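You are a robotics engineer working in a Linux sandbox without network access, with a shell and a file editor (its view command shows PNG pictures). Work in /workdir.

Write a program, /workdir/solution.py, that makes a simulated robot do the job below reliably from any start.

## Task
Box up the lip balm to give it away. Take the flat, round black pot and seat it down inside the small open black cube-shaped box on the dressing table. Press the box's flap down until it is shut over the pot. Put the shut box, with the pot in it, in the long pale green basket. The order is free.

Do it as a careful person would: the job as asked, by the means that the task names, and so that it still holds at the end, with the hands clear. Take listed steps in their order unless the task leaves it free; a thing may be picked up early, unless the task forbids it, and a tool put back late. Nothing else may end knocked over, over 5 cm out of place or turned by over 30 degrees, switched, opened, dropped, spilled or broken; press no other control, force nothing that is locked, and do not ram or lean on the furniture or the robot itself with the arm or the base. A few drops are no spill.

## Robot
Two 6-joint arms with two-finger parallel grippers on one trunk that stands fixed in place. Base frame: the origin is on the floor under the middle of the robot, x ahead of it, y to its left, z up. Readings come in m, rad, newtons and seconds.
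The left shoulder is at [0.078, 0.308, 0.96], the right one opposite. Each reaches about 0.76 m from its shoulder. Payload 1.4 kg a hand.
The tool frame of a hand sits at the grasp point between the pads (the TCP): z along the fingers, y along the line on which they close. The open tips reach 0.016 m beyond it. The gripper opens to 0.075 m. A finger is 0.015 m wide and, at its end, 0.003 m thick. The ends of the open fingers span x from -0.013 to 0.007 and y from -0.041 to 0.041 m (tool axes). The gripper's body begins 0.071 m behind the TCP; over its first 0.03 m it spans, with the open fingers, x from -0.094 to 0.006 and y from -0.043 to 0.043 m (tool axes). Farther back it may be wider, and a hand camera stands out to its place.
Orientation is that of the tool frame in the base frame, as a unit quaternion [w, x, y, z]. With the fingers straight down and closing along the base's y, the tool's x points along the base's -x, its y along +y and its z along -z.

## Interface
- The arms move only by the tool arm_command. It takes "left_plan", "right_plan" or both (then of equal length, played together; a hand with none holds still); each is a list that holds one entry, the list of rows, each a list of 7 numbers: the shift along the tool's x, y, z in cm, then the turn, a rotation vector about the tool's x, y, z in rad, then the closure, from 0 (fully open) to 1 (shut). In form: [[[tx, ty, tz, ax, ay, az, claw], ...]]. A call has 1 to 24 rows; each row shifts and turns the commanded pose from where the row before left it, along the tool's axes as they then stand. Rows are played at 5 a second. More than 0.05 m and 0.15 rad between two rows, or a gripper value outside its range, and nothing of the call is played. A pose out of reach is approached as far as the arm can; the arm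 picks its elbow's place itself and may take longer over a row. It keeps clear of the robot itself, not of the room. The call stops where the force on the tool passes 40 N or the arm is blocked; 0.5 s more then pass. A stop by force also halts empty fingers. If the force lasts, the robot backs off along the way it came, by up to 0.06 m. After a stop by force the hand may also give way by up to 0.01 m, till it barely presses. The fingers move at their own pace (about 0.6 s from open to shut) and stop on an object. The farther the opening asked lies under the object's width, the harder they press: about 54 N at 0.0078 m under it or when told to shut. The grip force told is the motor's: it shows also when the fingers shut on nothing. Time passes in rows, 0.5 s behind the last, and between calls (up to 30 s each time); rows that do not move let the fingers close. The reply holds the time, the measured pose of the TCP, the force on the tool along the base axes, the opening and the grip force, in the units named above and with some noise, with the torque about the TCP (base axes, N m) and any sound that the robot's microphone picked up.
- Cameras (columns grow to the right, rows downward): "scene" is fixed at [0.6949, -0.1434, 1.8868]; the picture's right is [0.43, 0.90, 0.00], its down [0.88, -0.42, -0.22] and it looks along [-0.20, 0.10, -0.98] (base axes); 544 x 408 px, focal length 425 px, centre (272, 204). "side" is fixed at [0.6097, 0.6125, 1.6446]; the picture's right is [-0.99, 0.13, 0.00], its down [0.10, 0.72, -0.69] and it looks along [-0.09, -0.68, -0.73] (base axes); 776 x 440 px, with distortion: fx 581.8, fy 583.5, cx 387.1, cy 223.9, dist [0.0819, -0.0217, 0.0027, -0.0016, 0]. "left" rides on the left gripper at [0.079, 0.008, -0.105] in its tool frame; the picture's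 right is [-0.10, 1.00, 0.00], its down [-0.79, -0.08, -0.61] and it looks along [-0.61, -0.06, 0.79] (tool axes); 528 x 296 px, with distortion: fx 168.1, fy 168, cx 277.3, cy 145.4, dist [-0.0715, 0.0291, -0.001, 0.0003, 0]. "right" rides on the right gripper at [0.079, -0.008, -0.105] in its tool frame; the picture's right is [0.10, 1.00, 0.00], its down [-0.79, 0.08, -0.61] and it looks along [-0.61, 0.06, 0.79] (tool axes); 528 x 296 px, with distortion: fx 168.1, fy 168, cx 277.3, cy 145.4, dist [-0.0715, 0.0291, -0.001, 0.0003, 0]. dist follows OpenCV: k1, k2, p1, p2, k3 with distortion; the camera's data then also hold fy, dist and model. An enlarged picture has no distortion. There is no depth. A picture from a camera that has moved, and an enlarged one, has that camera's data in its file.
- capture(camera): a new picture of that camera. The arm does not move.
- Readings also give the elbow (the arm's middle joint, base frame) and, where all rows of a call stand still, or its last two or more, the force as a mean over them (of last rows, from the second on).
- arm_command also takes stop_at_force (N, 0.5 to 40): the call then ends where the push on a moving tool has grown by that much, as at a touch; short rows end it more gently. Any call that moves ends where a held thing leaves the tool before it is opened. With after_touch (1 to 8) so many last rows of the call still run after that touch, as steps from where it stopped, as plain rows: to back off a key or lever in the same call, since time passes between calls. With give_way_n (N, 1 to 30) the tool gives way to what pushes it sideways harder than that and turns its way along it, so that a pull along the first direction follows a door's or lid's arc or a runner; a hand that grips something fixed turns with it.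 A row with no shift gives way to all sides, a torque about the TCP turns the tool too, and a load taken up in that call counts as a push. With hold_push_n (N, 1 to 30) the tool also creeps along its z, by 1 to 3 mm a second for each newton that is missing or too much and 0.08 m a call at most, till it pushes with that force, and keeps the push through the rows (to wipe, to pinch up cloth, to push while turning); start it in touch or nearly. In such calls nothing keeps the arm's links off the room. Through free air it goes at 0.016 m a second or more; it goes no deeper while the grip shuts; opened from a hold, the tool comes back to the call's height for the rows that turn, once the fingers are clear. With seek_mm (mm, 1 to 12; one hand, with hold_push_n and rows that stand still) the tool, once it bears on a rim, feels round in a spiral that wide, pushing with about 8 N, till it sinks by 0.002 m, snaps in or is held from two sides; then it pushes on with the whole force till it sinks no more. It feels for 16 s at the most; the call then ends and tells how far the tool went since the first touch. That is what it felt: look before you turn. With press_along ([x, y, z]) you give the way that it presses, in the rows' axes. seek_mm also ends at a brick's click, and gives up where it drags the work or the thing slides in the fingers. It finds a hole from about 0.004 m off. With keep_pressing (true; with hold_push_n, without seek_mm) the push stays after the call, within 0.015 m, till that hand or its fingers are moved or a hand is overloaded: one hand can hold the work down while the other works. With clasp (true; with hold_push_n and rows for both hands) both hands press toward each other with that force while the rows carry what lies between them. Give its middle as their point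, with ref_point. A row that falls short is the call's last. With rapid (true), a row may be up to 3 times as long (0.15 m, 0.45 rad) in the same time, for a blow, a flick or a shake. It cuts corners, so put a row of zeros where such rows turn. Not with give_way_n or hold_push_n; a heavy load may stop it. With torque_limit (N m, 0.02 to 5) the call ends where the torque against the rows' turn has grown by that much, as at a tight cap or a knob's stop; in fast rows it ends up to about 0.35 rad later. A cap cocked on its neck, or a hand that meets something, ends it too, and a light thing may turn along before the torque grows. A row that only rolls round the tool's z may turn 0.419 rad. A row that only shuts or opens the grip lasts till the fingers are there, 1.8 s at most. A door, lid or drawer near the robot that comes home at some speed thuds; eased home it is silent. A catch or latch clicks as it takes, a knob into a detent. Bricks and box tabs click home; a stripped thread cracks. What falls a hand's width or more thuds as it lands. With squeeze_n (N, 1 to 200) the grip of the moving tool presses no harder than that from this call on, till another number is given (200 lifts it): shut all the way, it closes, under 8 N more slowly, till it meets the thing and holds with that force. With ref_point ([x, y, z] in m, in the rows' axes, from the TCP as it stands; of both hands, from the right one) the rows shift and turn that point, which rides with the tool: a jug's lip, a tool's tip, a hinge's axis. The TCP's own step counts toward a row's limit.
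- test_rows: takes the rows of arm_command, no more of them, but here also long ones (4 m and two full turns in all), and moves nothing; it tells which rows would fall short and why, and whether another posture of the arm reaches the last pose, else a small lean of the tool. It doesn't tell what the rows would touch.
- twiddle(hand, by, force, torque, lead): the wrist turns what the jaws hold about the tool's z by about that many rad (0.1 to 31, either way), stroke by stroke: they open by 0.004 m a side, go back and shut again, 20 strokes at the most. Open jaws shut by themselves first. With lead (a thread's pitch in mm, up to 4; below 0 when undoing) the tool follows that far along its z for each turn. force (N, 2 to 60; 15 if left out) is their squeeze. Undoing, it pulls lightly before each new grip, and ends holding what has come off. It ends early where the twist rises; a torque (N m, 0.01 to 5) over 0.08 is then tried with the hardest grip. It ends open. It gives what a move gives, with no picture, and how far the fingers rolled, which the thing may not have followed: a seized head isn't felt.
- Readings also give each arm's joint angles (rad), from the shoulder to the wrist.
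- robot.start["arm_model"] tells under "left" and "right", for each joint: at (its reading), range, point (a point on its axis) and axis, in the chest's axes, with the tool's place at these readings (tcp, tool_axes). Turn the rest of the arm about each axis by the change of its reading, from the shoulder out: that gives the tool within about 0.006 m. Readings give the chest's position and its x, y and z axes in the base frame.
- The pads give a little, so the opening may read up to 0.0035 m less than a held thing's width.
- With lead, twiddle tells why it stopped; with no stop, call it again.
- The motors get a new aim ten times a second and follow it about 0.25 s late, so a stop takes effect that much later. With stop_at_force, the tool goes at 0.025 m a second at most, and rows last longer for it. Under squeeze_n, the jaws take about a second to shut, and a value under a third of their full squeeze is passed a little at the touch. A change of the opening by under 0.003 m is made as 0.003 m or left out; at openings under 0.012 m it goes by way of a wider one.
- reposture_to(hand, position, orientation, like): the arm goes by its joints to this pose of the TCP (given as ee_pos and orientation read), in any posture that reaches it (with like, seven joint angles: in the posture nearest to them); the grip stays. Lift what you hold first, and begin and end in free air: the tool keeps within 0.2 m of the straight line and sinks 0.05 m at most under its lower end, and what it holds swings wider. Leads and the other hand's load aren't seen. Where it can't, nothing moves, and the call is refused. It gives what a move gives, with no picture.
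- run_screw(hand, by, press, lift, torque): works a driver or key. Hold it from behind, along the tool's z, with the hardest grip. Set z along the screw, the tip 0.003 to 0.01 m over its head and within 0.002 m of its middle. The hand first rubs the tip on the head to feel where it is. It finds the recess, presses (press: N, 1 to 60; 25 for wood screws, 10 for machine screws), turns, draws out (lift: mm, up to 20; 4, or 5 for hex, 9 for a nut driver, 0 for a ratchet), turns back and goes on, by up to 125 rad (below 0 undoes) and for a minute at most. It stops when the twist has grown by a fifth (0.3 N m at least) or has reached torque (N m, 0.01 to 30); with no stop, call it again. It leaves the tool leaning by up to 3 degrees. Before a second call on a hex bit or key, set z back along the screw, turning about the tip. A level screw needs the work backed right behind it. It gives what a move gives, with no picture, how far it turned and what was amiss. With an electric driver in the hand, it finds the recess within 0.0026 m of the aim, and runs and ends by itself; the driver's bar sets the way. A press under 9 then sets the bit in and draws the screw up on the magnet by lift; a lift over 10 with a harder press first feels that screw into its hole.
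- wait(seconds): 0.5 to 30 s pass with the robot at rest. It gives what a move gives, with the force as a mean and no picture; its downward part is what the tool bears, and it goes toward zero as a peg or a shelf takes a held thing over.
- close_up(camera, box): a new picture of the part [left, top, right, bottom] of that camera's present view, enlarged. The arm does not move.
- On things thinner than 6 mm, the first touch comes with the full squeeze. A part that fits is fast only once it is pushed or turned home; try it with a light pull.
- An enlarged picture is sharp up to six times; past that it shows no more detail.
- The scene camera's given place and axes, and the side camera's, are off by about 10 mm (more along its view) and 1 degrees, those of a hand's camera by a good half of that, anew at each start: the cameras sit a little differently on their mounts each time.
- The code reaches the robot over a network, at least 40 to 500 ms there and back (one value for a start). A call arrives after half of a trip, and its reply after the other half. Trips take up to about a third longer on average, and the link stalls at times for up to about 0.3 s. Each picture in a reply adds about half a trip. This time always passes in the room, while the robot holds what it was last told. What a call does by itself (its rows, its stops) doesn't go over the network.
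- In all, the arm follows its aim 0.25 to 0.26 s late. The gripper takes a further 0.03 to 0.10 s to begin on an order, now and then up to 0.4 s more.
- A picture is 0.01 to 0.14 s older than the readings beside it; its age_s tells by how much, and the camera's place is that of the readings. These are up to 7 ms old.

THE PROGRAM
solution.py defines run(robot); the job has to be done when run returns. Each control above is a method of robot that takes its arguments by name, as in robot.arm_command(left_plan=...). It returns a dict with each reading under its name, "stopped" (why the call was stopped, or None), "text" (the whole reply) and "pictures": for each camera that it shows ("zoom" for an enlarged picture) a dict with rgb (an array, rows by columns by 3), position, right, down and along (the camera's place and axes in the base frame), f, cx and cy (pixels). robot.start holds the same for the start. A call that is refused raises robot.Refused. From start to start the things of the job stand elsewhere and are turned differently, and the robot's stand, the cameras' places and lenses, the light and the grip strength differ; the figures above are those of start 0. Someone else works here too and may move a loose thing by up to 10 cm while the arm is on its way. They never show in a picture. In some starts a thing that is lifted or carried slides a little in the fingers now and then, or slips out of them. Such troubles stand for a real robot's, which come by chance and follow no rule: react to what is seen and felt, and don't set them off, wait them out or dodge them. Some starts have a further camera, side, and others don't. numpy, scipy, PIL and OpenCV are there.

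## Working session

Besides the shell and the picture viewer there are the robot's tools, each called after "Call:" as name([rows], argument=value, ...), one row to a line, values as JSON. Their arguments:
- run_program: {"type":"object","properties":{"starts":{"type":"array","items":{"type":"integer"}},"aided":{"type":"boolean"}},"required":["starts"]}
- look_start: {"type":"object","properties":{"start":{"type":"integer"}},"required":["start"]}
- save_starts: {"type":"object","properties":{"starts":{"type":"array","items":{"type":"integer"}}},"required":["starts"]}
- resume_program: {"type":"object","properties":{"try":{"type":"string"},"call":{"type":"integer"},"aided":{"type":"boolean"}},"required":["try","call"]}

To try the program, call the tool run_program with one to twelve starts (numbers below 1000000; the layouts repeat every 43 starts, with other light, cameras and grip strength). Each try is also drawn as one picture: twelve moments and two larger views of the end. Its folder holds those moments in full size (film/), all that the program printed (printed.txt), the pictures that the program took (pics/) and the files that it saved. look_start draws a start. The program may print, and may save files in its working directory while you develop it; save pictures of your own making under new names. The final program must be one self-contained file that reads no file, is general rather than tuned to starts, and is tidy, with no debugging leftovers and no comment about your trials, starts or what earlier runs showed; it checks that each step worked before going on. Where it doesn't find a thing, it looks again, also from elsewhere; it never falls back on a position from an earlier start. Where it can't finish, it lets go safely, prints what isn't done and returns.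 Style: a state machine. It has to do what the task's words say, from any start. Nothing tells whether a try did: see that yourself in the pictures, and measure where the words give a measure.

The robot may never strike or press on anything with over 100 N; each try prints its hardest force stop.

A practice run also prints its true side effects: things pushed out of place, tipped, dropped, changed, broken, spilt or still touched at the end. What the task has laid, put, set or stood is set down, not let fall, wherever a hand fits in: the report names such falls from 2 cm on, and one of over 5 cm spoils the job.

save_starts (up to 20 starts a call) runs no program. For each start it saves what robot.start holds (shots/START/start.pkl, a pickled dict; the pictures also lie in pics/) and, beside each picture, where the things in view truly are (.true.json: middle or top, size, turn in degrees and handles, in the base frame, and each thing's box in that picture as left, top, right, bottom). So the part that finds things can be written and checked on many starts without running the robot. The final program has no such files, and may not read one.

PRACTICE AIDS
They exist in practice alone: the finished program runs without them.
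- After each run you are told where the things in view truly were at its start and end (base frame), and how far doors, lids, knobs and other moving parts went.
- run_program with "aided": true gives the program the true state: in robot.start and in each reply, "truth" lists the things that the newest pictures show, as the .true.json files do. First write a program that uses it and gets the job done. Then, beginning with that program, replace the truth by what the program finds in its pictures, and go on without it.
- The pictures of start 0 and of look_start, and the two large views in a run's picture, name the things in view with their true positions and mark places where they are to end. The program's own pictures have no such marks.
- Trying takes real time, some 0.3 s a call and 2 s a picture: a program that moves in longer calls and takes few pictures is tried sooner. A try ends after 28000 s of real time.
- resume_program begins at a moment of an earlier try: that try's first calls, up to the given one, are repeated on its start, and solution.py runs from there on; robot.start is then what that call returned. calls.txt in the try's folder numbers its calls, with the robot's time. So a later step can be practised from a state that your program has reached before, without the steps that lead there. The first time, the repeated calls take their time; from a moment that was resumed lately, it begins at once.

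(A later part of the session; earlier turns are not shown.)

Call:
run_program(starts=[4,0], aided=true)

```text
start 4: the program ran to its end; ended at 192 s after 91 calls; force stops 0; side effects: none; picture: runs/014_start4/film.png
truly, at the start (base frame, m): lip balm pot middle [0.63, 0.25, 0.764], turned -90.0 degrees; lip balm box middle [0.557, 0.004, 0.77], turned -114.0 degrees; lip balm box flap middle [0.581, -0.007, 0.813], turned to 105.0 degrees (shut 0.0, open 170.0); give away basket top [0.714, -0.15, 0.752], turned 131.0 degrees; give away basket middle [0.714, -0.15, 0.778], turned 131.0 degrees
truly, at the end (base frame, m): lip balm pot middle [0.665, -0.092, 0.766], turned -150.0 degrees; lip balm box middle [0.665, -0.093, 0.773], turned -149.0 degrees; lip balm box flap middle [0.665, -0.093, 0.794], turned to -0.0 degrees (shut 0.0, open 170.0); give away basket top [0.714, -0.15, 0.752], turned 131.0 degrees
truly, parts that move: lip balm box flap turns from 0 (shut) to 170 (open) degrees: 105 at the start, -0 to 105 on the way, -0 at the end; lipstick carton flap turns from 0 (shut) to 170 (open) degrees: -0 at the start, -0 to -0 on the way, -0 at the end; lipstick bullet slides from 0 (shut) to 16 (open) mm: -0 at the start, -0 to -0 on the way, -0 at the end; lipstick twist barrel turns from 0 (shut) to 360 (open) degrees: -0 at the start, -0 to -0 on the way, -0 at the end; lipstick twist barrel turns from 0 (shut) to 360 (open) degrees: -0 at the start, -0 to -0 on the way, -0 at the end; lipstick carton flap turns from 0 (shut) to 170 (open) degrees: -0 at the start, -0 to -0 on the way, -0 at the end; lipstick twist barrel turns from 0 (shut) to 360 (open) degrees: -0 at the start, -0 to -0 on the way, -0 at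 the end; lipstick carton flap turns from 0 (shut) to 170 (open) degrees: -0 at the start, -0 to -0 on the way, -0 at the end
setbacks 1 moves 0 delivered True calls 91

start 0: the program ran to its end; ended at 310 s after 131 calls; force stops 0; side effects: cube box is still touched; cube box flap is still touched; picture: runs/014_start0/film.png
truly, at the start (base frame, m): lip balm pot middle [0.63, 0.15, 0.764], turned -90.0 degrees; lip balm box middle [0.71, -0.12, 0.77], turned -72.0 degrees; lip balm box flap middle [0.735, -0.112, 0.813], turned to 105.0 degrees (shut 0.0, open 170.0); give away basket top [0.629, -0.395, 0.752], turned 66.0 degrees; slim liquid lipstick wand cap middle [0.26, 0.744, 0.652], turned -9.0 degrees; slim liquid lipstick wand cap middle [0.242, 0.746, 0.651], turned 17.0 degrees
truly, at the end (base frame, m): lip balm pot middle [0.236, -0.473, 0.96], turned -133.0 degrees; lip balm box middle [0.238, -0.475, 0.967], turned -134.0 degrees; lip balm box flap middle [0.243, -0.481, 0.987], turned to 0.3 degrees (shut 0.0, open 170.0); give away basket top [0.629, -0.395, 0.752], turned 66.0 degrees; balm pot lid middle [0.238, -0.476, 0.97], turned -133.0 degrees; slim liquid lipstick wand cap middle [0.26, 0.744, 0.652], turned -9.0 degrees; slim liquid lipstick wand cap middle [0.242, 0.746, 0.651], turned 17.0 degrees; slim liquid lipstick wand cap middle [0.21, 0.75, 0.652], turned 0.0 degrees; slim liquid lipstick wand cap middle [0.25, 0.757, 0.652], turned -47.0 degrees; slim liquid lipstick wand cap middle [0.17, 0.753, 0.652], turned -32.0 degrees; slim liquid lipstick wand cap middle [0.22, 0.762, 0.652], turned 35.0 degrees; slim liquid lipstick wand cap middle [0.236, 0.768, 0.652], turned -83.0 degrees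; lip palette box middle [0.291, 0.719, 0.64], turned 123.0 degrees; short liquid lipstick wand cap middle [0.185, 0.754, 0.64], turned 19.0 degrees; short liquid lipstick wand cap middle [0.263, 0.765, 0.642], turned -7.0 degrees; slim liquid lipstick wand cap middle [0.26, 0.78, 0.652], turned -41.0 degrees
truly, parts that move: lip balm box flap turns from 0 (shut) to 170 (open) degrees: 105 at the start, -0 to 105 on the way, 0.3 at the end; parcel scale tare button slides from 0 (shut) to 2 (open) mm: -0 at the start, -0 to -0 on the way, -0 at the end; lipstick carton flap turns from 0 (shut) to 170 (open) degrees: -0 at the start, -0 to -0 on the way, -0 at the end; lipstick carton flap turns from 0 (shut) to 170 (open) degrees: -0 at the start, -0 to -0 on the way, -0 at the end; right unit top drawer slides from 0 (shut) to 400 (open) mm: 0 at the start, 0 to 0 on the way, 0 at the end; lipstick carton flap turns from 0 (shut) to 170 (open) degrees: -0 at the start, -0 to -0 on the way, -0 at the end; cooler door turns from 0 (shut) to 115 (open) degrees: 0 at the start, 0 to 0 on the way, 0 at the end; right unit second drawer slides from 0 (shut) to 400 (open) mm: 0 at the start, 0 to 0 on the way, 0 at the end
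setbacks 10 moves 1 delivered False calls 131
```

```bash
cd /workdir && cat runs/014_start0/out.txt | head -300
```

```text
SURVEY t=0 real=0 
    #0 scene 0.26 0.32 0.16 0.28 0.14 hits 75 fl 105 sd [1.7 0.9 4.7]
    #1 scene 0.93 0.57 0.81 0.60 0.11 hits 153 fl 105 sd [0.6 0.2 2.9]
    #2 scene 0.09 0.08 0.07 0.06 0.55 hits 52 fl 0 sd [0.5 2.  7.2]
    #3 scene 0.19 0.09 0.06 0.07 0.07 hits 43 fl 106 sd [2.4 2.3 6. ]
  pot [647.5 141.4 752. ] box (array([ 724.8, -127.6,  750. ]), 17, array([93.3, 56.6, 81.2, 59.6])) | pot=([0.63, 0.15, 0.764], -90.0, 0) box=([0.71, -0.12, 0.77], -72.0, 0) flap=105.0
GET_BEARINGS t=6 real=14 
    #4 cal right 0.81 0.81 0.81 0.81 0.81 hits 197 fl 0 sd [0.6 0.3 0.2]
    #5 r box 1.00 0.62 0.53 0.65 hits 155 fl 105 sd [1.1 0.2 0.5]
      miss [-8.6 14.7  3.9  0.9 -0.3 -0.5] yaw 17
    #6 cal left 0.94 0.29 0.95 0.95 0.95 hits 193 fl 0 sd [0.6 0.5 0.2]
    #7 l box 0.97 hits 150 fl 105 sd [0.5 0.7 0.3]
      miss [-12.7  -8.2  28.7  -4.2  -1.2   1.4] yaw 17
SURVEY t=42 real=39 
    #8 scene 0.95 0.48 0.80 0.61 0.11 hits 156 fl 105 sd [0.6 0.2 2.9]
    #9 scene 0.07 0.06 0.07 0.03 0.56 hits 53 fl 0 sd [0.5 1.9 7. ]
  pot [647.5 141.4 752. ] box (array([ 724.8, -127.6,  750. ]), 17, array([95.1, 48.4, 80. , 60.9])) | pot=([0.63, 0.15, 0.764], -90.0, 0) box=([0.71, -0.12, 0.77], -72.0, 0) flap=105.0
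CHOOSE t=42 real=44 
MOVE_BOX t=42 real=47 right 4.4 w=0.0432
    #10 r box 1.00 hits 193 fl 105 sd [0.8 0.2 0.4]
      miss [ 0.2 -0.3  0.6  0.1 -0.2 -0.4] yaw 17
  take box p55 sw3 tip [ 0.  0. 18.]
    #11 r box 0.97 hits 195 fl 105 sd [0.4 0.1 0.1]
      miss [-1.4 -0.6 -0.3  0.3 -0.9 -0.2] yaw 17
      settle True [ 0.  -0.6  1.7] calls 0
    #12 held 1.00 1.00 1.00 0.95 1.00 hits 139 fl 105 sd [0.4 0.1 0.3]
      slid [ 1.9  0.3  0.1  0.3 -1.4  0.1] tip [-0.8 -0.3 20. ] pitch 54 w 41.8 pot=([0.63, 0.15, 0.764], -90.0, 0) box=([0.711, -0.122, 0.798], -72.0, 2) flap=105.0
  set_down [585. -60. 750.] p54 sw-40
  let_go at [586.4 -57.6 750.9] in box [-0.  -0.   0.9]
SURVEY t=88 real=98 
    #13 scene 0.81 0.45 0.57 0.57 0.12 hits 145 fl 105 sd [0.7 0.3 2.8]
    #14 scene 0.08 0.07 0.07 0.03 0.56 hits 53 fl 0 sd [0.5 1.9 7. ]
  pot [647.5 141.5 752. ] box (array([586.8, -59.5, 750. ]), -15, array([81. , 44.6, 56.6, 56.5])) | pot=([0.63, 0.15, 0.764], -90.0, 0) box=([0.571, -0.053, 0.77], -105.0, 0) flap=105.0
CHOOSE t=97 real=112 
FETCH_POT t=97 real=113 left 0.3 w=0.037
    #15 l box 0.76 hits 178 fl 105 sd [0.5 0.2 0.3]
      miss [-1.  -1.4 -2.3 -0.5 -0.1 -0.2] yaw -15
    #16 l pot 0.89 hits 97 fl 0 sd [0.7 0.3 0.5]
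      miss [ 0.9  6.6 -2.1 -0.3 -1.8  0. ] yaw 0
  take pot p40 sw0 tip [-1.5  0.4 16. ]
    #17 l pot 0.95 hits 118 fl 0 sd [0.4 0.2 0.2]
      miss [-1.4  2.  -0.3  0.3 -0.4  0. ] yaw -0
      settle False [ 0.1 -1.1 -0.7] calls 1
   says ['stopped in row 5 (left hand): the held thing left the tool; the commanded pose is now the measured one']
  !! Trouble in take: the left arm was stopped: stopped in row 5 (left hand): the held thing left the tool; the commanded pose is now the measured one
RECOVER t=130 real=148 
SURVEY t=130 real=148 
    #18 scene 0.83 0.44 0.55 0.58 0.12 hits 149 fl 105 sd [0.7 0.3 2.7]
    #19 scene 0.04 0.04 0.04 0.03 0.54 hits 51 fl 0 sd [0.5 2.1 7.5]
  pot [641.  143.6 752. ] box (array([586.8, -59.5, 750. ]), -15, array([83.2, 43.9, 55.3, 57.8])) | pot=([0.623, 0.152, 0.764], -93.0, 0) box=([0.571, -0.053, 0.77], -105.0, 0) flap=105.0
CHOOSE t=141 real=162 
FETCH_POT t=141 real=163 left 0.3 w=0.037
    #20 l box 0.76 hits 175 fl 106 sd [0.5 0.3 0.3]
      miss [ 0.8 -5.7  2.2 -0.1  0.2 -0.2] yaw -15
    #21 l pot 0.90 hits 96 fl 0 sd [0.7 0.3 0.5]
      miss [ 1.8  4.8 -1.9  0.1 -1.1 -0. ] yaw -0
  take pot p40 sw0 tip [-1.5  0.4 16. ]
    #22 l pot 0.78 hits 98 fl 0 sd [0.4 0.2 0.2]
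      miss [-1.9  1.6 -0.1  0.6  0.8 -0. ] yaw -0
      settle False [0.6 1.1 1.8] calls 1
    #23 held 0.74 0.72 0.75 0.53 0.80 hits 87 fl 0 sd [0.6 0.3 0.1]
      slid [-1.8  0.4  2.1  0.1 -0.4 -0. ] tip [ 1.7 -0.4 16.1] pitch 40 w 35.7 pot=([0.619, 0.154, 0.819], -93.0, 3) box=([0.571, -0.053, 0.77], -105.0, 0) flap=105.0
SEAT_POT t=177 real=196 
  over_box p40 sw10 hinge rel 9
    #24 l box 0.98 hits 180 fl 106 sd [0.4 0.2 0.3]
      miss [ 0.3 -6.5  2.9 -0.3  0.1 -0.2] yaw -15
    #25 held 0.57 0.53 0.55 0.25 0.52 hits 60 fl 0 sd [0.7 0.3 0.3]
      slid [-1.2  0.4  0.4  0.1  1.3 -0. ] tip [ 2.5 -0.8 15.8] pitch 41 w 35.7 pot=([0.57, -0.048, 0.852], -103.0, 2) box=([0.571, -0.053, 0.77], -105.0, 0) flap=105.0
  over_box p41 sw10 hinge rel 9
    #26 l box 0.95 hits 160 fl 105 sd [0.3 0.2 0.2]
      miss [-1.   0.5  0.  -0.3 -0.5 -0.1] yaw -15
      settle False [-0.1  0.6  0.4] calls 1
    #27 l box 0.98 hits 159 fl 105 sd [0.4 0.2 0.2]
      miss [ 0.2  0.2 -0.1 -0.  -0.2  0.1] yaw -15
      settle False [0.6 0.1 1.4] calls 3
    #28 l box 0.98 hits 161 fl 105 sd [0.4 0.2 0.2]
      miss [ 0.2 -0.2  0.3 -0.1 -0.2 -0. ] yaw -15
      settle True [ 0.5 -0.   1.2] calls 0
      dip 22.3 lead 16 [-1.   0.7 35.6] False
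    #29 l box 0.97 hits 148 fl 105 sd [0.5 0.2 0.2]
      lowered True [-0.8 -0.2 26.4] box moved [-0.5 -0.4  0.1 -0.2  0.   0.1] pot=([0.57, -0.053, 0.788], -103.0, 1) box=([0.571, -0.053, 0.77], -105.0, 0) flap=105.0
  let_go at [585.2 -59.7 776.5] in box [-1.3 -0.5 26.5]
SURVEY t=208 real=239 
    #30 scene 0.96 0.61 0.58 0.69 0.14 hits 171 fl 106 sd [0.7 0.3 2.4]
  pot None box (array([586.8, -59.4, 750. ]), -15, array([95.5, 60.5, 58.5, 68.6])) | pot=([0.57, -0.053, 0.763], -103.0, 0) box=([0.571, -0.053, 0.77], -105.0, 0) flap=105.0
CHOOSE t=216 real=250 
SHUT_FLAP t=216 real=251 right 0.6 w=None
    #31 r box 1.00 hits 192 fl 105 sd [0.3 0.2 0.3]
      miss [-1.7 -0.2 -0.1 -0.   0.  -0.5] yaw -15
    #32 r box 0.82 hits 216 fl 105 sd [0.2 0.2 0.2]
      miss [-1.3  1.6  0.2  0.3  0.5  0.3] yaw -15
   says ['heard: click']
    #33 r box 0.82 0.82 0.63 0.59 0.59 0.59 hits 187 fl -0 sd [0.4 0.2 0.2]
      miss [ 0.3  0.2  0.8 -0.1  0.3  0.1] yaw -15
CHOOSE t=246 real=275 
DELIVER t=246 real=276 right 0.7 w=0.0432
    #34 r basket 0.88 hits 121 fl 0 sd [0.2 0.6 0.4]
      miss [-3.9 -5.5 -1.3 -0.3  0.8  0.2] yaw 66
    #35 r box 0.99 hits 138 fl 1 sd [0.3 0.3 0.3]
      miss [-3.2  2.2  0.3  0.6 -0.6 -0.1] yaw -15
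  take box p25 sw-40 tip [ 0.  0. 18.]
    #36 r box 0.98 hits 191 fl -1 sd [0.3 0.2 0.2]
      miss [-2.4  0.4  0.8 -0.1  1.7  0. ] yaw -15
      settle False [-0.2 -0.6 -2.1] calls 2
    #37 held 0.98 0.99 0.97 0.98 0.81 hits 114 fl -0 sd [0.5 0.3 0.3]
      slid [ 5.3 -0.3 -0.  -0.3 -5.9 -0.8] tip [-3.9  0.  16.5] pitch 18 w 42.0 pot=([0.572, -0.054, 0.783], -103.0, 6) box=([0.572, -0.054, 0.79], -105.0, 6) flap=-0.0
    #38 r basket 0.87 hits 115 fl 0 sd [0.2 0.4 0.6]
      miss [-4.4 -4.3 -1.9 -0.5  1.3 -0.3] yaw 66
    #39 held 1.00 0.97 1.00 0.96 0.97 hits 120 fl -1 sd [0.5 0.3 0.3]
      slid [ 0.5  0.1 -0.3  0.2 -1.6  0.2] tip [-3.9 -0.  16.9] pitch 17 w 42.0 pot=([0.594, -0.462, 0.829], -111.0, 2) box=([0.594, -0.462, 0.836], -112.0, 2) flap=-0.0
  !! Trouble in deliver: there is no way to set the box in the basket
RECOVER t=288 real=323 
  set_down [586.9 -59.3 750. ] p17 sw-39
  !! Trouble in set_down: a pose is out of the right arm's reach
RECOVER t=292 real=327 
  set_down [586.9 -59.3 750. ] p17 sw-39
  !! Trouble in set_down: a pose is out of the right arm's reach
RECOVER t=294 real=330 
  set_down [586.9 -59.3 750. ] p17 sw-39
  !! Trouble in set_down: a pose is out of the right arm's reach
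RECOVER t=295 real=332 
  set_down [586.9 -59.3 750. ] p17 sw-39
  !! Trouble in set_down: a pose is out of the right arm's reach
RECOVER t=297 real=334 
  set_down [586.9 -59.3 750. ] p17 sw-39
  !! Trouble in set_down: a pose is out of the right arm's reach
RECOVER t=298 real=336 
  set_down [586.9 -59.3 750. ] p17 sw-39
  !! Trouble in set_down: a pose is out of the right arm's reach
RECOVER t=300 real=338 
  set_down [586.9 -59.3 750. ] p17 sw-39
  !! Trouble in set_down: a pose is out of the right arm's reach
RECOVER t=301 real=341 
  set_down [586.9 -59.3 750. ] p17 sw-39
  !! Trouble in set_down: a pose is out of the right arm's reach
GIVE_UP t=302 real=343 
RECOVER t=302 real=343 
  set_down [586.9 -59.3 750. ] p17 sw-39
  !! Trouble in set_down: a pose is out of the right arm's reach
Not done: put the box in the green basket. Last, a pose is out of the right arm's reach.
```

```bash
cd /workdir && wc -l src/*.py && cat src/60_job.py
```

```text
  179 src/10_geom.py
  160 src/20_vision.py
  221 src/30_arm.py
   86 src/40_survey.py
  117 src/45_table.py
  213 src/50_plan.py
  401 src/60_job.py
   21 src/x_dev.py
   75 src/x_exp1.py
   51 src/x_exp2.py
   42 src/x_exp3.py
   16 src/x_exp4.py
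   89 src/x_log.py
   34 src/x_util.py
 1705 total


# ------------------------------------------------------------------- the job

Load = namedtuple("Load", "arm thing width held")
QUARTERS = upright(0, 0, 0, np.arange(4) * np.pi / 2)
ANY_FLAP = np.radians([0, 20, 45, 75, 105, 130])
MOST_SETBACKS, MOST_MOVES = 10, 4
NO_FIT = Fit(None, 0, None, 0, 0)


def good(found):
    return found.hits >= 40 and found.share >= 0.5


def levelled(pose, z):
    return upright(*pose[:2, 3], z, yaw_of(pose))


class Job:
    """The state machine. Each state does its step, checks it, and returns the next state."""

    def __init__(self, robot):
        self.robot = robot
        self.arms = [Arm(robot, "left"), Arm(robot, "right")]
        self.table = self.planner = self.plan = self.pot = self.box = self.load = None
        self.strangers = []
        self.packed = self.pressed = self.shut = self.delivered = False
        self.setbacks = self.moves = 0
        self.trouble = None

    def run(self):
        state = self.survey
        while state:
            try:
                state = state()
            except (Trouble, self.robot.Refused) as trouble:
                self.trouble, self.setbacks = trouble, self.setbacks + 1
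                state = self.recover if self.setbacks < MOST_SETBACKS else self.give_up

    # ---- states

    def survey(self):
        """Map the table with the arms out of the way."""
        for arm in self.arms:
            self.park(arm)
        picture = self.robot.capture(camera="scene")["pictures"]["scene"]
        table = Table(View(picture, camera_pose(picture)))
        if table.basket is None:
            raise Trouble("the green basket is not in sight")
        pot, box = self.identify(table, camera_pose(picture))
        table.mark_clutter(filter(None, [pot, box]))
        self.table, self.planner, self.pot = table, Planner(table), pot
        self.packed = self.packed and pot is None
        in_basket = [spot for spot in table.spots if beyond_rim(table.basket.pose, GREEN_HALF, spot) < -0.008]
        self.delivered = self.packed and self.shut and bool(in_basket)
        if self.delivered:
            return self.finish
        if box is None or (pot is None and not self.packed):
            raise Trouble(f"the {'pot' if box else 'box'} is not in sight")
        self.recognise(box)
        return self.get_bearings if box.votes is not None or self.lost_arms() else self.choose

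    def get_bearings(self):
        """Tie the arms to the map at the box, and see on which side its hinge is."""
        by_distance = sorted(self.arms, key=lambda arm: np.linalg.norm(self.box.place - arm.base))
        for arm in by_distance:
            if arm.seen_at is None or self.box.votes is not None:
                self.inspect(arm, self.box)
                self.park(arm)
        return self.survey

    def choose(self):
        """Take the next step where the box stands, or move it first if that is better."""
        planner, box = self.planner, self.box
        takings = self.takings()
        if self.pot and not takings:
            raise Trouble("no hand can get at the pot")
        cost = planner.work_left(self.arms, takings, box.pose, box.angle)
        if self.moves < MOST_MOVES and cost > planner.least_placing + ONE_MOVE + 1:
            self.plan = planner.move_box(self.arms, takings, box.pose, box.angle, self.blocks(box))
            if self.plan.cost + ONE_MOVE * (1 + self.moves) < cost:
                return self.move_box
        if self.pot:
            state, plans = self.fetch_pot, [planner.pack(arm, takings[arm], box.pose, box.angle) for arm in takings]
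        elif not self.shut:
            state, plans = self.shut_flap, [planner.shut(arm, box.pose, box.angle) for arm in self.arms]
        else:
            state, plans = self.deliver, [planner.deliver(arm, box.pose) for arm in self.arms]
        self.plan = self.feasible(cheapest(plans), "work on the box")
        return state

    def move_box(self):
        arm, box, takings = self.plan.arm, self.box, self.takings()
        self.inspect(arm, box)
        self.take(self.plan, box, BOX_HOVER)
        self.moves += 1
        as_held = Plan(0, arm, inverse(self.load.held), self.load.width)
        plan = self.planner.best_stand(self.arms, takings, [as_held], box.angle, self.blocks(box))
        self.set_down(self.feasible(plan, "stand the box elsewhere").goal, BOX_HOVER, SPARE)
        return self.survey

    def fetch_pot(self):
        arm = self.plan.arm
        self.inspect(arm, self.box)
        self.inspect(arm, self.pot)
        takings = self.planner.take_pot(arm, self.pot.pose, self.box.blocks())
        plan = self.planner.pack(arm, takings, self.box.pose, self.box.angle)
        self.take(self.feasible(plan, "bring the pot into the box"), self.pot, POT_HOVER)
        return self.seat_pot

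    def seat_pot(self):
        arm, box = self.load.arm, self.box
        for _ in range(4):
            self.travel(arm, arm.above(self.over_box(), 0.055))
            self.look(arm, box)
            self.feel_load()
            arm.descend(arm.above(self.over_box(), 0.011))
            if self.line_up_pot() and self.lower_pot():
                self.let_go(LET_GO, 0.06)
                self.packed, self.pot = True, None
                return self.survey
            arm.rise(0.06)
            self.look(arm, box, touched=True)
            self.feel_load()
        raise Trouble("the pot does not go into the box")

    def shut_flap(self):
        arm, box = self.plan.arm, self.box
        self.inspect(arm, box)
        arm.grip(0.002)
        for _ in range(3):
            path = self.feasible(self.planner.shut(arm, box.pose, box.angle), "press the flap").grip
            self.travel(arm, arm.above(box.pose @ path[-1], 0.06))
            self.look(arm, box)
            path = box.pose @ path
            self.travel(arm, arm.above(path[0], 0.022))
            arm.descend(path[0])
            self.pressed, arm.clicked = True, False
            arm.follow(raised(path[1:], 0.001))
            while not arm.clicked and arm.lead[1] < 0.035 and arm.pose[2, 3] > path[-1, 2, 3] - 0.007:
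                arm.dip(0.006)
            arm.rise(0.05)
            self.look(arm, box, touched=True, angles=ANY_FLAP, likely=0)
            if arm.clicked and box.angle < 0.3:
                self.shut, box.angle = True, 0
                return self.choose
        raise Trouble("the flap does not stay shut")

    def deliver(self):
        arm, box, basket = self.plan.arm, self.box, self.table.basket
        self.inspect(arm, basket)
        self.inspect(arm, box)
        self.planner = Planner(self.table)
        self.take(self.feasible(self.planner.deliver(arm, box.pose), "deliver the box"), box, BOX_HOVER)
        self.travel(arm, arm.above(self.in_basket() @ inverse(self.load.held), BASKET_HOVER))
        self.look(arm, basket)
        self.feel_load()
        self.set_down(self.in_basket(), BASKET_HOVER, LET_GO)
        return self.survey

    def recover(self):
        """Put back what is held, get the hands clear, and start over from a new survey."""
        if self.load and self.holds():
            load = self.load
            self.load = load._replace(held=load.held)
            load.arm.rise(0.03)
            self.set_down(load.thing.pose, BASKET_HOVER, LET_GO * 2)
        self.load = None
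        return self.survey

    def give_up(self):
        for step in [self.recover] + [partial(self.park, arm) for arm in self.arms]:
            with suppress(Trouble, self.robot.Refused):
                step()
        steps = {"put the pot in the box": self.packed, "shut the flap": self.shut,
                 "put the box in the green basket": self.delivered}
        print(f"Not done: {'; '.join(step for step, done in steps.items() if not done)}. Last, {self.trouble}.")

    def finish(self):
        print("Done: the pot is in the shut box, and the box is in the green basket.")

    # ---- seeing

    def identify(self, table, camera):
        """The pot and the box among the table's dark spots, from close-ups by the scene camera."""
        pot, box = Pot(None), Box(None)
        if self.box:
            box.angle = self.box.angle
        best = {pot: 0, box: 0}
        for spot in table.spots:
            if any(np.linalg.norm(spot - stranger) < 0.012 for stranger in self.strangers):
                continue
            view = View(enlarge(self.robot, "scene", camera, spot + [0, 0, 0.025], 0.16), camera)
            nothing = np.zeros(view.tone.shape, "u1")
            turned = upright(*spot, np.radians(np.arange(0, 360, 15)))
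            pose = max((match(view, box_shape(box.angle), guess, nothing, 0.012) for guess in turned), key=lambda m: m[0])[1]
            sides = [box.fit(view, pose @ quarter, box.angle, nothing, 0.012, 0.015) or NO_FIT for quarter in QUARTERS]
            fits = {pot: pot.fit(view, turned[0], 0, nothing, 0.012, 0.015) or NO_FIT,
                    box: max(sides, key=lambda found: found.share)}
            thing = max(fits, key=lambda thing: fits[thing].share)
            found = fits[thing]
            if not good(found):
                if not self.box:
                    self.strangers.append(spot)
            elif found.share > best[thing]:
                middle = carry(found.pose, np.array([[0, 0, 0.025]]))
                floor = table.floor_at(spot)
                thing.pose = upright(*view.on_level(view.project(middle), floor + 0.025)[0, :2], floor, yaw_of(found.pose))
                best[thing] = found.share
                if thing is box:
                    shares = [side.share for side in sides]
                    box.votes = np.roll(shares, -np.argmax(shares))
        return [thing if best[thing] else None for thing in (pot, box)]

    def recognise(self, box):
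        """A box that stands where it was left has its hinge where it was."""
        last, self.box = self.box, box
        if last is None:
            return
        change = wrap(yaw_of(last.pose) - yaw_of(box.pose))
        if np.linalg.norm(box.place - last.place) < 0.02 and abs(wrap(change, np.pi / 2)) < 0.3:
            if last.votes is None:
                box.pose, box.votes = box.pose @ QUARTERS[round(change / (np.pi / 2)) % 4], None
        else:
            for arm in self.arms:
                arm.forget()

    def lost_arms(self):
        return [arm for arm in self.arms if arm.seen_at is None]

    def inspect(self, arm, thing):
        """Look at a thing from well above, and from elsewhere if it isn't made out."""
        for other in self.arms:
            if other is not arm:
                self.park(other)
        if arm.closure > 0:
            arm.grip(FULL_OPENING)
        for way in range(3):
            self.travel(arm, self.planner.vantage(arm, thing.place, way))
            if not arm.calibrated:
                arm.calibrate()
            with suppress(Unseen):
                if arm.calibrated:
                    doubtful = thing is self.box and self.pressed and not self.shut
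                    return self.look(arm, thing, far=True, angles=ANY_FLAP if doubtful else None)
        arm.forget()
        raise Trouble(f"the {arm.name} camera does not find the {thing.name}")

    def sight(self, arm, thing, guesses, spread):
        """A close-up by a hand's camera, and the fit of each guess (pose, angle) in it."""
        back = inverse(arm.pose)
        view = arm.view(carry(back @ thing.pose, np.array([[0, 0, thing.height / 2]]))[0], thing.span + 2 * spread)
        load = placed(self.load.held, self.load.thing.shape_at(self.load.thing.angle)) if self.load else []
        covered = view.paint(gripper_shape(arm.opening) + load, 4)
        return [thing.fit(view, back @ pose, angle, covered, spread) or NO_FIT for pose, angle in guesses]

    def look(self, arm, thing, far=False, touched=False, angles=None, likely=None):
        """Bring the arm's bearings and the thing's place up to date from where the hand is."""
        votes = thing.votes if thing is self.box and thing.votes is not None else [0]
        likely = thing.angle if likely is None else likely
        sides, angles = grid(np.arange(len(votes)), [likely] if angles is None else angles)
        poses = thing.pose @ QUARTERS[sides]
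        fits = self.sight(arm, thing, zip(poses, angles), 0.035 if arm.seen_at is None else 0.015 if far else 0.008)
        scores = [found.share + votes[side] / 2 - 0.03 * abs(angle - likely) for found, side, angle in zip(fits, sides, angles)]
        best = np.argmax(scores)
        if not good(fits[best]):
            raise Unseen(f"the {arm.name} camera does not find the {thing.name}")
        spread = np.maximum(thing.spread, [0.008, 0.008, 0, 0, 0, 0.2]) if touched else thing.spread
        pose = arm.learn(fits[best], poses[best], spread)
        if pose is None:
            arm.forget()
            raise Trouble(f"the {thing.name} is not where it was")
        thing.pose, thing.spread = levelled(pose, thing.place[2]), np.minimum(thing.spread, Pot.spread)
        if thing is self.box:
            thing.angle, thing.votes = 0 if self.shut else max(fits[best].angle, 0.01), None

    def holds(self):
        return self.load.width - 0.006 < self.load.arm.opening < self.load.width + 0.016

    def feel_load(self):
        """Check that the load is still held, and see how it sits in the fingers."""
        arm, thing, _, held = self.load
        view = arm.view(carry(held, np.array([[0, 0, 0.02]]))[0], thing.span)
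        covered = view.paint(gripper_shape(arm.opening + 0.001), 3)
        guesses = [from_step(np.r_[0, 0, 0, 0, pivot, 0]) @ held for pivot in (0, -0.15, 0.15, -0.3, 0.3)]
        fits = [fit(view, thing.shape_at, pose, thing.angle, [0.005] * 3 + [0.06, 0.06, *thing.freedom], covered) or NO_FIT
                for pose in guesses]
        found = max(fits, key=lambda found: found.hits * (1.1 if found is fits[0] else 1))
        if not self.holds() or not good(found):
            if self.load.width == WALL_WIDTH:
                self.load = None
            raise Trouble(f"the {thing.name} is not held properly")
        self.load = self.load._replace(held=found.pose)

    # ---- moving

    def blocks(self, *left_out):
        return [part for thing in (self.pot, self.box) if thing and thing not in left_out for part in thing.blocks()]

    def takings(self):
        """The hands that can take the pot, with their grips on it."""
        takings = {arm: self.planner.take_pot(arm, self.pot.pose, self.box.blocks()) for arm in self.arms if self.pot}
        return {arm: grips for arm, grips in takings.items() if grips[0].min() < np.inf}

    @staticmethod
    def feasible(plan, purpose):
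        if plan.cost == np.inf:
            raise Trouble(f"there is no way to {purpose}")
        return plan

    def travel(self, arm, pose):
        goal, room = arm.joints_for(pose)
        if room < -0.003:
            raise Trouble(f"a pose is out of the {arm.name} arm's reach")
        self.travel_joints(arm, goal)

    def travel_joints(self, arm, goal):
        points, blocks = hand_points(arm.opening), self.blocks()
        if self.load:
            points = np.vstack([points, carry(self.load.held, LOADS[self.load.thing.name])])
            blocks = self.blocks(self.load.thing)
        arm.run_joints(self.planner.route(arm, goal, points, blocks) if self.planner else [goal])

    def park(self, arm):
        if abs(arm.q - PARKED).max() > 0.1:
            if carry(arm.pose, FINGERTIP[None])[0, 2] < TABLE + 0.07:
                arm.grip(min(arm.opening + LET_GO, FULL_OPENING))
                arm.rise(0.06)
            self.travel_joints(arm, PARKED)

    def take(self, plan, thing, hover):
        arm = plan.arm
        arm.grip(plan.width + SPARE)
        self.travel(arm, arm.above(thing.pose @ plan.grip, hover))
        self.look(arm, thing)
        goal = thing.pose @ plan.grip
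        arm.descend(goal)
        arm.settle(FINGERTIP, carry(goal, FINGERTIP[None])[0], 0.002, 3)
        held = inverse(arm.pose) @ thing.pose
        arm.grip(0, 22 if thing is self.pot else 14)
        middle = carry(held, carry(plan.grip, np.zeros((1, 3))))[0]
        self.load = Load(arm, thing, plan.width, moved(held, [0, -middle[1], 0]))
        if not self.holds():
            raise Trouble(f"the fingers missed the {thing.name}")
        arm.rise(0.06 if thing is self.pot else 0.03)
        self.feel_load()

    def set_down(self, goal, hover, more):
        arm, thing, _, held = self.load
        pose = goal @ inverse(held)
        self.travel(arm, arm.above(pose, hover))
        arm.descend(pose)
        thing.pose = levelled(arm.pose @ held, self.table.floor_at(goal[:3, 3]))
        self.let_go(more, 0.07)

    def let_go(self, more, height):
        arm, _, width, _ = self.load
        arm.grip(max(width, arm.opening) + more)
        self.load = None
        arm.rise(height)

    def in_basket(self):
        plan = self.planner.put_in_basket(self.load.arm, inverse(self.load.held))
        return self.table.basket.pose @ self.feasible(plan, "set the box in the basket").goal

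    def over_box(self):
        """The tool's pose at which the pot's base lies level in the box's mouth."""
        grip = inverse(self.load.held)
        cost, heading = self.planner.seat_pot(self.load.arm, self.box.pose, self.box.angle, [pitch_of(grip)])
        self.feasible(Plan(cost[0]), "bring the pot into the box")
        return self.box.pose @ upright(0, 0, BOX_HEIGHT, heading[0] - yaw_of(grip) - np.pi) @ grip

    def line_up_pot(self):
        """Hover just over the mouth till a fresh look shows the pot lined up with it."""
        arm, base = self.load.arm, self.load.held[:3, 3]
        for count in range(7):
            self.look(arm, self.box)
            if arm.settle(base, self.box.place + [0, 0, BOX_HEIGHT - 0.001], 0.0006 + 0.0001 * count, 5, 0.013) and arm.hopping:
                return True
        return False

    def lower_pot(self):
        """Take the pot down till the fingers near the rim; it has gone in if the box kept its place."""
        arm, box, held = self.load.arm, self.box, self.load.held
        rim = box.place + [0, 0, BOX_HEIGHT]
        for _ in range(4):
            height = (arm.pose @ held)[2, 3] - rim[2]
            if height > -0.003:
                arm.dip((height + 0.004) / 0.55)
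        depth = carry(inverse(held), FINGERTIP[None])[0, 2] - 0.003
        arm.run_joints([arm.q + arm.steer(held[:3, 3], rim - [0, 0, depth])])
        found = self.sight(arm, box, [(box.pose, box.angle)], 0.008)[0]
        if not good(found):
            return False
        base = to_step(inverse(found.pose) @ held)
        return abs(base[:2]).max() < 0.0035 and base[2] < BOX_HEIGHT - 0.006


def run(robot):
    Job(robot).run()
```

```bash
cd /workdir && cat src/10_geom.py src/20_vision.py
```

```text
"""Box up the lip balm: pot into the box, flap shut, box into the green basket.

The scene camera gives a map of the table. Each hand camera ties its arm to that
map at the thing to be handled. A planner picks the hand, the grip and the way,
and a state machine (class Job) runs the steps and checks each one.
Poses are 4 x 4 matrices; lengths are in metres and angles in radians.
"""
from collections import namedtuple
from contextlib import suppress
from functools import partial

import cv2
import numpy as np
from scipy.ndimage import map_coordinates
from scipy.spatial.transform import Rotation

TABLE = 0.75
POT_RADIUS, POT_HEIGHT = 0.0185, 0.027
BOX_HALF, BOX_HEIGHT, FLAP_LENGTH = 0.0216, 0.0416, 0.0435
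POT_WIDTH, BOX_WIDTH, WALL_WIDTH = 2 * POT_RADIUS, 2 * BOX_HALF, 0.001
FLAP_OPEN = np.radians(105)
BASKET_HEIGHT, BASKET_FLOOR = 0.056, 0.002
GREEN_HALF, WHITE_HALF = np.array([0.1275, 0.0415]), np.array([0.128, 0.088])
FULL_OPENING = 0.075


class Trouble(Exception):
    """A step did not work out; the job is surveyed anew."""


class Unseen(Trouble):
    """A picture does not show the thing sought."""


# ------------------------------------------------------------------ geometry

def turn(axis, angle):
    """Rotation matrices about axis 0, 1 or 2, for any array of angles."""
    angle = np.asarray(angle, float)
    i, j = (axis + 1) % 3, (axis + 2) % 3
    R = np.zeros(angle.shape + (3, 3))
    R[..., axis, axis] = 1
    R[..., i, i] = R[..., j, j] = np.cos(angle)
    R[..., j, i], R[..., i, j] = np.sin(angle), -np.sin(angle)
    return R


def frame(R, p):
    p = np.asarray(p, float)
    T = np.zeros(np.broadcast_shapes(R.shape[:-2], p.shape[:-1]) + (4, 4))
    T[..., :3, :3], T[..., :3, 3], T[..., 3, 3] = R, p, 1
    return T


def upright(x, y, z, yaw):
    return frame(turn(2, yaw), np.stack(np.broadcast_arrays(x, y, z), -1))


def moved(T, shift):
    return frame(T[..., :3, :3], T[..., :3, 3] + shift)


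def raised(T, height):
    return moved(T, [0, 0, height])


def inverse(T):
    R = np.swapaxes(T[..., :3, :3], -1, -2)
    return frame(R, -(R @ T[..., :3, 3:])[..., 0])


def carry(T, points):
    """Points (n x 3) of the frame T, seen from outside it."""
    return points @ np.swapaxes(T[..., :3, :3], -1, -2) + T[..., None, :3, 3]


def from_step(step):
    return frame(Rotation.from_rotvec(step[3:6]).as_matrix(), step[:3])


def to_step(T):
    return np.r_[T[:3, 3], Rotation.from_matrix(T[:3, :3]).as_rotvec()]


def yaw_of(T):
    return np.arctan2(T[..., 1, 0], T[..., 0, 0])


def wrap(angle, period=2 * np.pi):
    return (angle + period / 2) % period - period / 2


def tool_axes(heading, pitch):
    """Fingers leaning from straight down toward `heading`, closing level."""
    return turn(2, heading) @ turn(1, -np.asarray(pitch)) @ np.diag([-1.0, 1, -1])


def straight(start, end, step=0.01):
    """Poses along the straight line after `start`, up to `end`."""
    change = to_step(inverse(start) @ end)
    count = int(max(np.linalg.norm(change[:3]) / step, np.linalg.norm(change[3:]) / 0.07)) + 1
    return np.array([start @ from_step(change * (i + 1) / count) for i in range(count)])


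def grid(*axes):
    return [a.ravel() for a in np.meshgrid(*axes, indexing="ij")]


def corners(x, y, z):
    return np.stack(grid(x, y, z), 1).astype(float)


def slopes(function, x, step=1e-5):
    """A function's value at x and its Jacobian there."""
    value = function(x)
    return value, np.stack([(function(x + d) - value) / step for d in np.eye(len(x)) * step], 1)


# -------------------------------------------------------------------- shapes
# A shape is a list of convex parts. Flat parts have a normal, since they look
# pale when seen edge on. The box's hinge lies on its +x side.

Part = namedtuple("Part", "points normal", defaults=[None])
HINGE = np.array([0.0211, 0, BOX_HEIGHT])
# Sections of a finger: z, front x, back x, inner and outer y beyond half the opening.
FINGER = np.array([[16, 6.6, -4, 0.1, 2.8], [13, 6.8, -8.5, 0, 3.3], [-11, 6.8, -27.2, 0.4, 7.5],
                   [-38, 7.1, -54.1, 2.7, 18.5], [-62, 7.1, -94, 2.7, 28]]) / 1000
FINGERTIP = np.array([0.0068, 0, 0.016])


def flap_axes(angle):
    """From the hinge along the flap, and out of its outer face."""
    return (np.array([-np.cos(angle), 0, np.sin(angle)]),
            np.array([np.sin(angle), 0, np.cos(angle)]))


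def box_shape(angle):
    sides = [-BOX_HALF, BOX_HALF]
    wall = corners([BOX_HALF], sides, [0, BOX_HEIGHT - 0.0005])
    parts = [Part(wall @ R.T, R[:, 0]) for R in turn(2, np.arange(4) * np.pi / 2)]
    parts.append(Part(corners(sides, sides, [BOX_HEIGHT - 0.0005])))
    along, out = flap_axes(angle)
    flap = HINGE + corners([-0.001, FLAP_LENGTH], sides, [-0.0004, 0.0004]) @ np.array(
        [along, [0, 1, 0], out])
    return parts + [Part(flap, out), Part(flap, -out)]


def pot_shape(_=None):
    rim = turn(2, np.arange(40) * np.pi / 20)[:, :, 0]
    rings = [(0.0018, 0), (0.0006, 0.0012), (0, 0.017), (0, POT_HEIGHT - 0.0012), (0.001, POT_HEIGHT)]
    return [Part(np.vstack([rim * (POT_RADIUS - less) + [0, 0, z] for less, z in rings]))]


def basket_shape(_=None):
    bend = turn(2, np.radians([0, 30, 60, 90]))[:, :2, 0] * 0.012
    rings = [(0.009, 0), (0, BASKET_HEIGHT - 0.004), (0.001, BASKET_HEIGHT)]
    return [Part(np.array([[*(sign * (GREEN_HALF - less - 0.012 + step)), z] for less, z in rings
                           for sign in corners([-1, 1], [-1, 1], [0])[:, :2] for step in bend]))]


def finger_sections(opening, side):
    return np.array([corners([front, back], [side * (opening / 2 + inner), side * (opening / 2 + outer)], [z])
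                     for z, front, back, inner, outer in FINGER])


def finger_shape(opening, roots=False):
    spans = [(0, 3), (2, 4), (3, 5)][:3 if roots else 2]
    return [Part(np.vstack(finger_sections(opening, side)[a:b])) for side in (-1, 1) for a, b in spans]


def gripper_shape(opening):
    body = Part(corners([-0.094, 0.004], [-0.05, 0.05], [-0.09, -0.056]))
    return finger_shape(opening, roots=True) + [body]


def placed(T, shape):
    return [Part(carry(T, part.points)) for part in shape]


# -------------------------------------------------------------------- vision

Fit = namedtuple("Fit", "pose angle doubt hits share")


def camera_pose(picture):
    axes = np.array([picture["right"], picture["down"], picture["along"]]).T
    return frame(Rotation.from_matrix(axes).as_matrix(), picture["position"])


class View:
    """A picture without distortion, in which the things sought are dark."""

    def __init__(self, picture, pose):
        self.rgb, self.pose, self.back = picture["rgb"], pose, inverse(pose)
        self.f, self.centre = picture["f"], np.array([picture["cx"], picture["cy"]]) - 0.5
        self.tone = cv2.GaussianBlur(self.rgb.astype("f").mean(2), (0, 0), 0.6)

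    def project(self, points):
        local = points @ self.back[:3, :3].T + self.back[:3, 3]
        return self.centre + self.f * local[..., :2] / np.maximum(local[..., 2:], 0.01)

    def on_level(self, pixels, z):
        """Where the rays through these pixels meet the level z."""
        flat = (np.asarray(pixels, float) - self.centre) / self.f
        rays = flat @ self.pose[:3, :2].T + self.pose[:3, 2]
        return self.pose[:3, 3] + rays * (z - self.pose[2, 3]) / rays[..., 2:]

    def sample(self, image, pixels, outside=np.nan):
        pixels = pixels.astype("f")
        return cv2.remap(image, pixels[..., 0], pixels[..., 1], cv2.INTER_LINEAR, borderValue=outside)

    def hull(self, points):
        """The outline of convex points: their order, its corners and outward normals."""
        pixels = self.project(points)
        order = cv2.convexHull(pixels.astype("f"), returnPoints=False)[:, 0]
        sides = pixels[np.roll(order, -1)] - pixels[order]
        return order, pixels[order], sides[:, ::-1] * [1, -1] / (np.hypot(*sides.T)[:, None] + 1e-9)

    def paint(self, parts, margin=0):
        mask = np.zeros(self.tone.shape, "u1")
        for part in parts:
            cv2.fillConvexPoly(mask, np.round(self.hull(part.points)[1] * 8).astype("i4"), 1, shift=3)
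        return cv2.dilate(mask, np.ones((2 * margin + 1,) * 2, "u1"))

    def darkness(self):
        return np.clip((0.5 - self.tone / np.percentile(self.tone, 75)) / 0.2, 0, 1).astype("f")


def outline(view, shape, pose, covered):
    """Points on the shape's free outline: as weights of its corners, and their normals."""
    eye = carry(inverse(pose), view.pose[None, :3, 3])[0]
    points = carry(pose, np.vstack([part.points for part in shape]))
    seen, first = [], 0
    for part in shape:
        sight = eye - part.points.mean(0)
        facing = 1 if part.normal is None else part.normal @ sight / np.linalg.norm(sight)
        if facing > 0.1:
            seen.append((first, facing > 0.25, *view.hull(points[first:first + len(part.points)])))
        first += len(part.points)
    weights, normals = [], []
    for first, _, order, hull, out in seen:
        lengths = np.hypot(*(np.roll(hull, -1, 0) - hull).T)
        ends = np.cumsum(lengths)
        run = np.arange(2, ends[-1], max(3, ends[-1] / 150))
        side = np.searchsorted(ends, run)
        left = ((ends[side] - run) / lengths[side])[:, None]
        own = np.eye(len(points))[first + order]
        weight = left * own[side] + (1 - left) * np.roll(own, -1, 0)[side]
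        beyond = view.project(weight @ points) + 3.5 * out[side]
        free = view.sample(covered, beyond[None], 1)[0] == 0
        for other, dark, _, other_hull, other_out in seen:
            if dark and other != first:
                free &= ((beyond[:, None] - other_hull) * other_out).sum(2).max(1) > 2.5
        weights.append(weight[free])
        normals.append(out[side][free])
    return np.vstack(weights), np.vstack(normals)


def find_edges(view, pixels, normals, reach):
    """How far along each normal the picture turns from dark to light, and whether it does."""
    steps = np.arange(-reach - 5, reach + 5.01, 0.5)
    rays = pixels[:, None] + normals[:, None] * steps[:, None]
    sideways = (normals[:, ::-1] * [1, -1])[:, None]
    profile = sum(view.sample(view.tone, rays + k * sideways) for k in (-1, 0, 1)) / 3
    i = np.arange(10, len(steps) - 10)
    rise = np.nan_to_num((profile[:, i + 2] - profile[:, i - 2]) / (profile[:, i - 5] + 25), nan=-1)
    best = i[(rise * np.exp(-0.5 * (steps[i] / reach) ** 2)).argmax(1)]
    window = np.nan_to_num(np.take_along_axis(profile, best[:, None] + np.arange(-9, 10), 1))
    dark, light = window[:, :3].mean(1), window[:, -3:].mean(1)
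    lit = (window[:, 3:-3] - dark[:, None]) / np.maximum(light - dark, 1)[:, None]
    fine = 3 - (lit.sum(1) - (lit[:, 0] + lit[:, -1]) / 2) / 2
    return steps[best] + fine + 0.25, (light > 1.6 * dark + 8) & (abs(fine) < 1) & (window.min(1) > 0)


def match(view, shape, pose, covered, spread, scales=(1,)):
    """Slide the shape over the picture to where it is dark inside and light around."""
    dark = np.where(covered, 0.5, view.darkness()).astype("f")
    dark = cv2.copyMakeBorder(dark, *[60] * 4, cv2.BORDER_CONSTANT, value=0.5)
    eye, best = view.pose[:3, 3], (-np.inf, pose)
    for scale in scales:
        trial = moved(pose, (pose[:3, 3] - eye) * (scale - 1))
        hulls = [view.hull(part.points)[1] for part in placed(trial, shape)]
        low = np.vstack(hulls).min(0).astype(int) - 10
        size = np.vstack(hulls).max(0).astype(int) + 11 - low
        if (size[::-1] > dark.shape).any():
            continue
        inside = np.zeros(size[::-1], "u1")
        for hull in hulls:
            cv2.fillConvexPoly(inside, np.round((hull - low) * 8).astype("i4"), 1, shift=3)
        around = cv2.dilate(inside, np.ones((15, 15), "u1")) - inside
        pattern = inside / inside.sum() - around / around.sum()
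        scores = cv2.matchTemplate(dark, pattern.astype("f"), cv2.TM_CCORR)
        pitch = (trial[:3, 3] - eye) @ view.pose[:3, 2] / view.f
        shifts = (np.indices(scores.shape)[::-1].transpose(1, 2, 0) - 60 - low) * pitch
        scores = scores - 0.03 * (shifts ** 2).sum(2) / spread ** 2
        peak = np.unravel_index(scores.argmax(), scores.shape)
        if scores[peak] > best[0]:
            best = scores[peak], moved(trial, view.pose[:3, :2] @ shifts[peak])
    return best


def fit(view, shape_at, pose, angle, spread, covered, reaches=(10, 5, 2.5, 2.5)):
    """Lay a shape's outline on the picture's edges. `spread` tells how freely the pose
    (shift and turn in its own axes) and the shape's one free measure may change."""
    spread, x = np.array(spread, float), np.zeros(7)
    shape = shape_at(angle)
    rest = np.vstack([part.points for part in shape])

    def pixels_at(x):
        points = rest if x[6] == 0 else np.vstack([part.points for part in shape_at(angle + x[6])])
        return view.project(carry(pose @ from_step(x), weights @ points))

    for reach in reaches:
        weights, normals = outline(view, shape_at(angle + x[6]), pose @ from_step(x), covered)
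        if len(weights) < 12:
            return None
        start = pixels_at(x)
        offsets, clear = find_edges(view, start, normals, reach)
        for scale in (reach, reach / 2, reach / 4, reach / 5):
            miss, J = slopes(lambda x: ((pixels_at(x) - start) * normals).sum(1) - offsets, x)
            trust = clear / (1 + (miss / scale) ** 2) ** 2
            certainty = J.T * trust @ J + np.diag(spread ** -2)
            x = x - np.linalg.solve(certainty, J.T @ (trust * miss) + x / spread ** 2)
    hits = int((clear & (abs(miss) < 0.9)).sum())
    return Fit(pose @ from_step(x), angle + x[6], np.linalg.inv(certainty)[:6, :6], hits, hits / len(miss))


def enlarge(robot, camera, pose, point, span):
    """A close-up about `span` high around a point, for a camera at `pose`."""
    lens = robot.start["pictures"][camera]
    size = np.array(lens["rgb"].shape[1::-1])
    local = carry(inverse(pose), np.array([point]))[0]
    local[2] = max(local[2], 0.03)
    half = size / 2 * np.clip(span * lens["f"] / local[2] / size[1], 1 / 6, 0.98)
    middle = np.clip([lens["cx"], lens["cy"]] + lens["f"] * local[:2] / local[2], half, size - half)
    box = [int(v) for v in np.r_[middle - half, middle + half]]
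    return robot.close_up(camera=camera, box=box)["pictures"]["zoom"]
```

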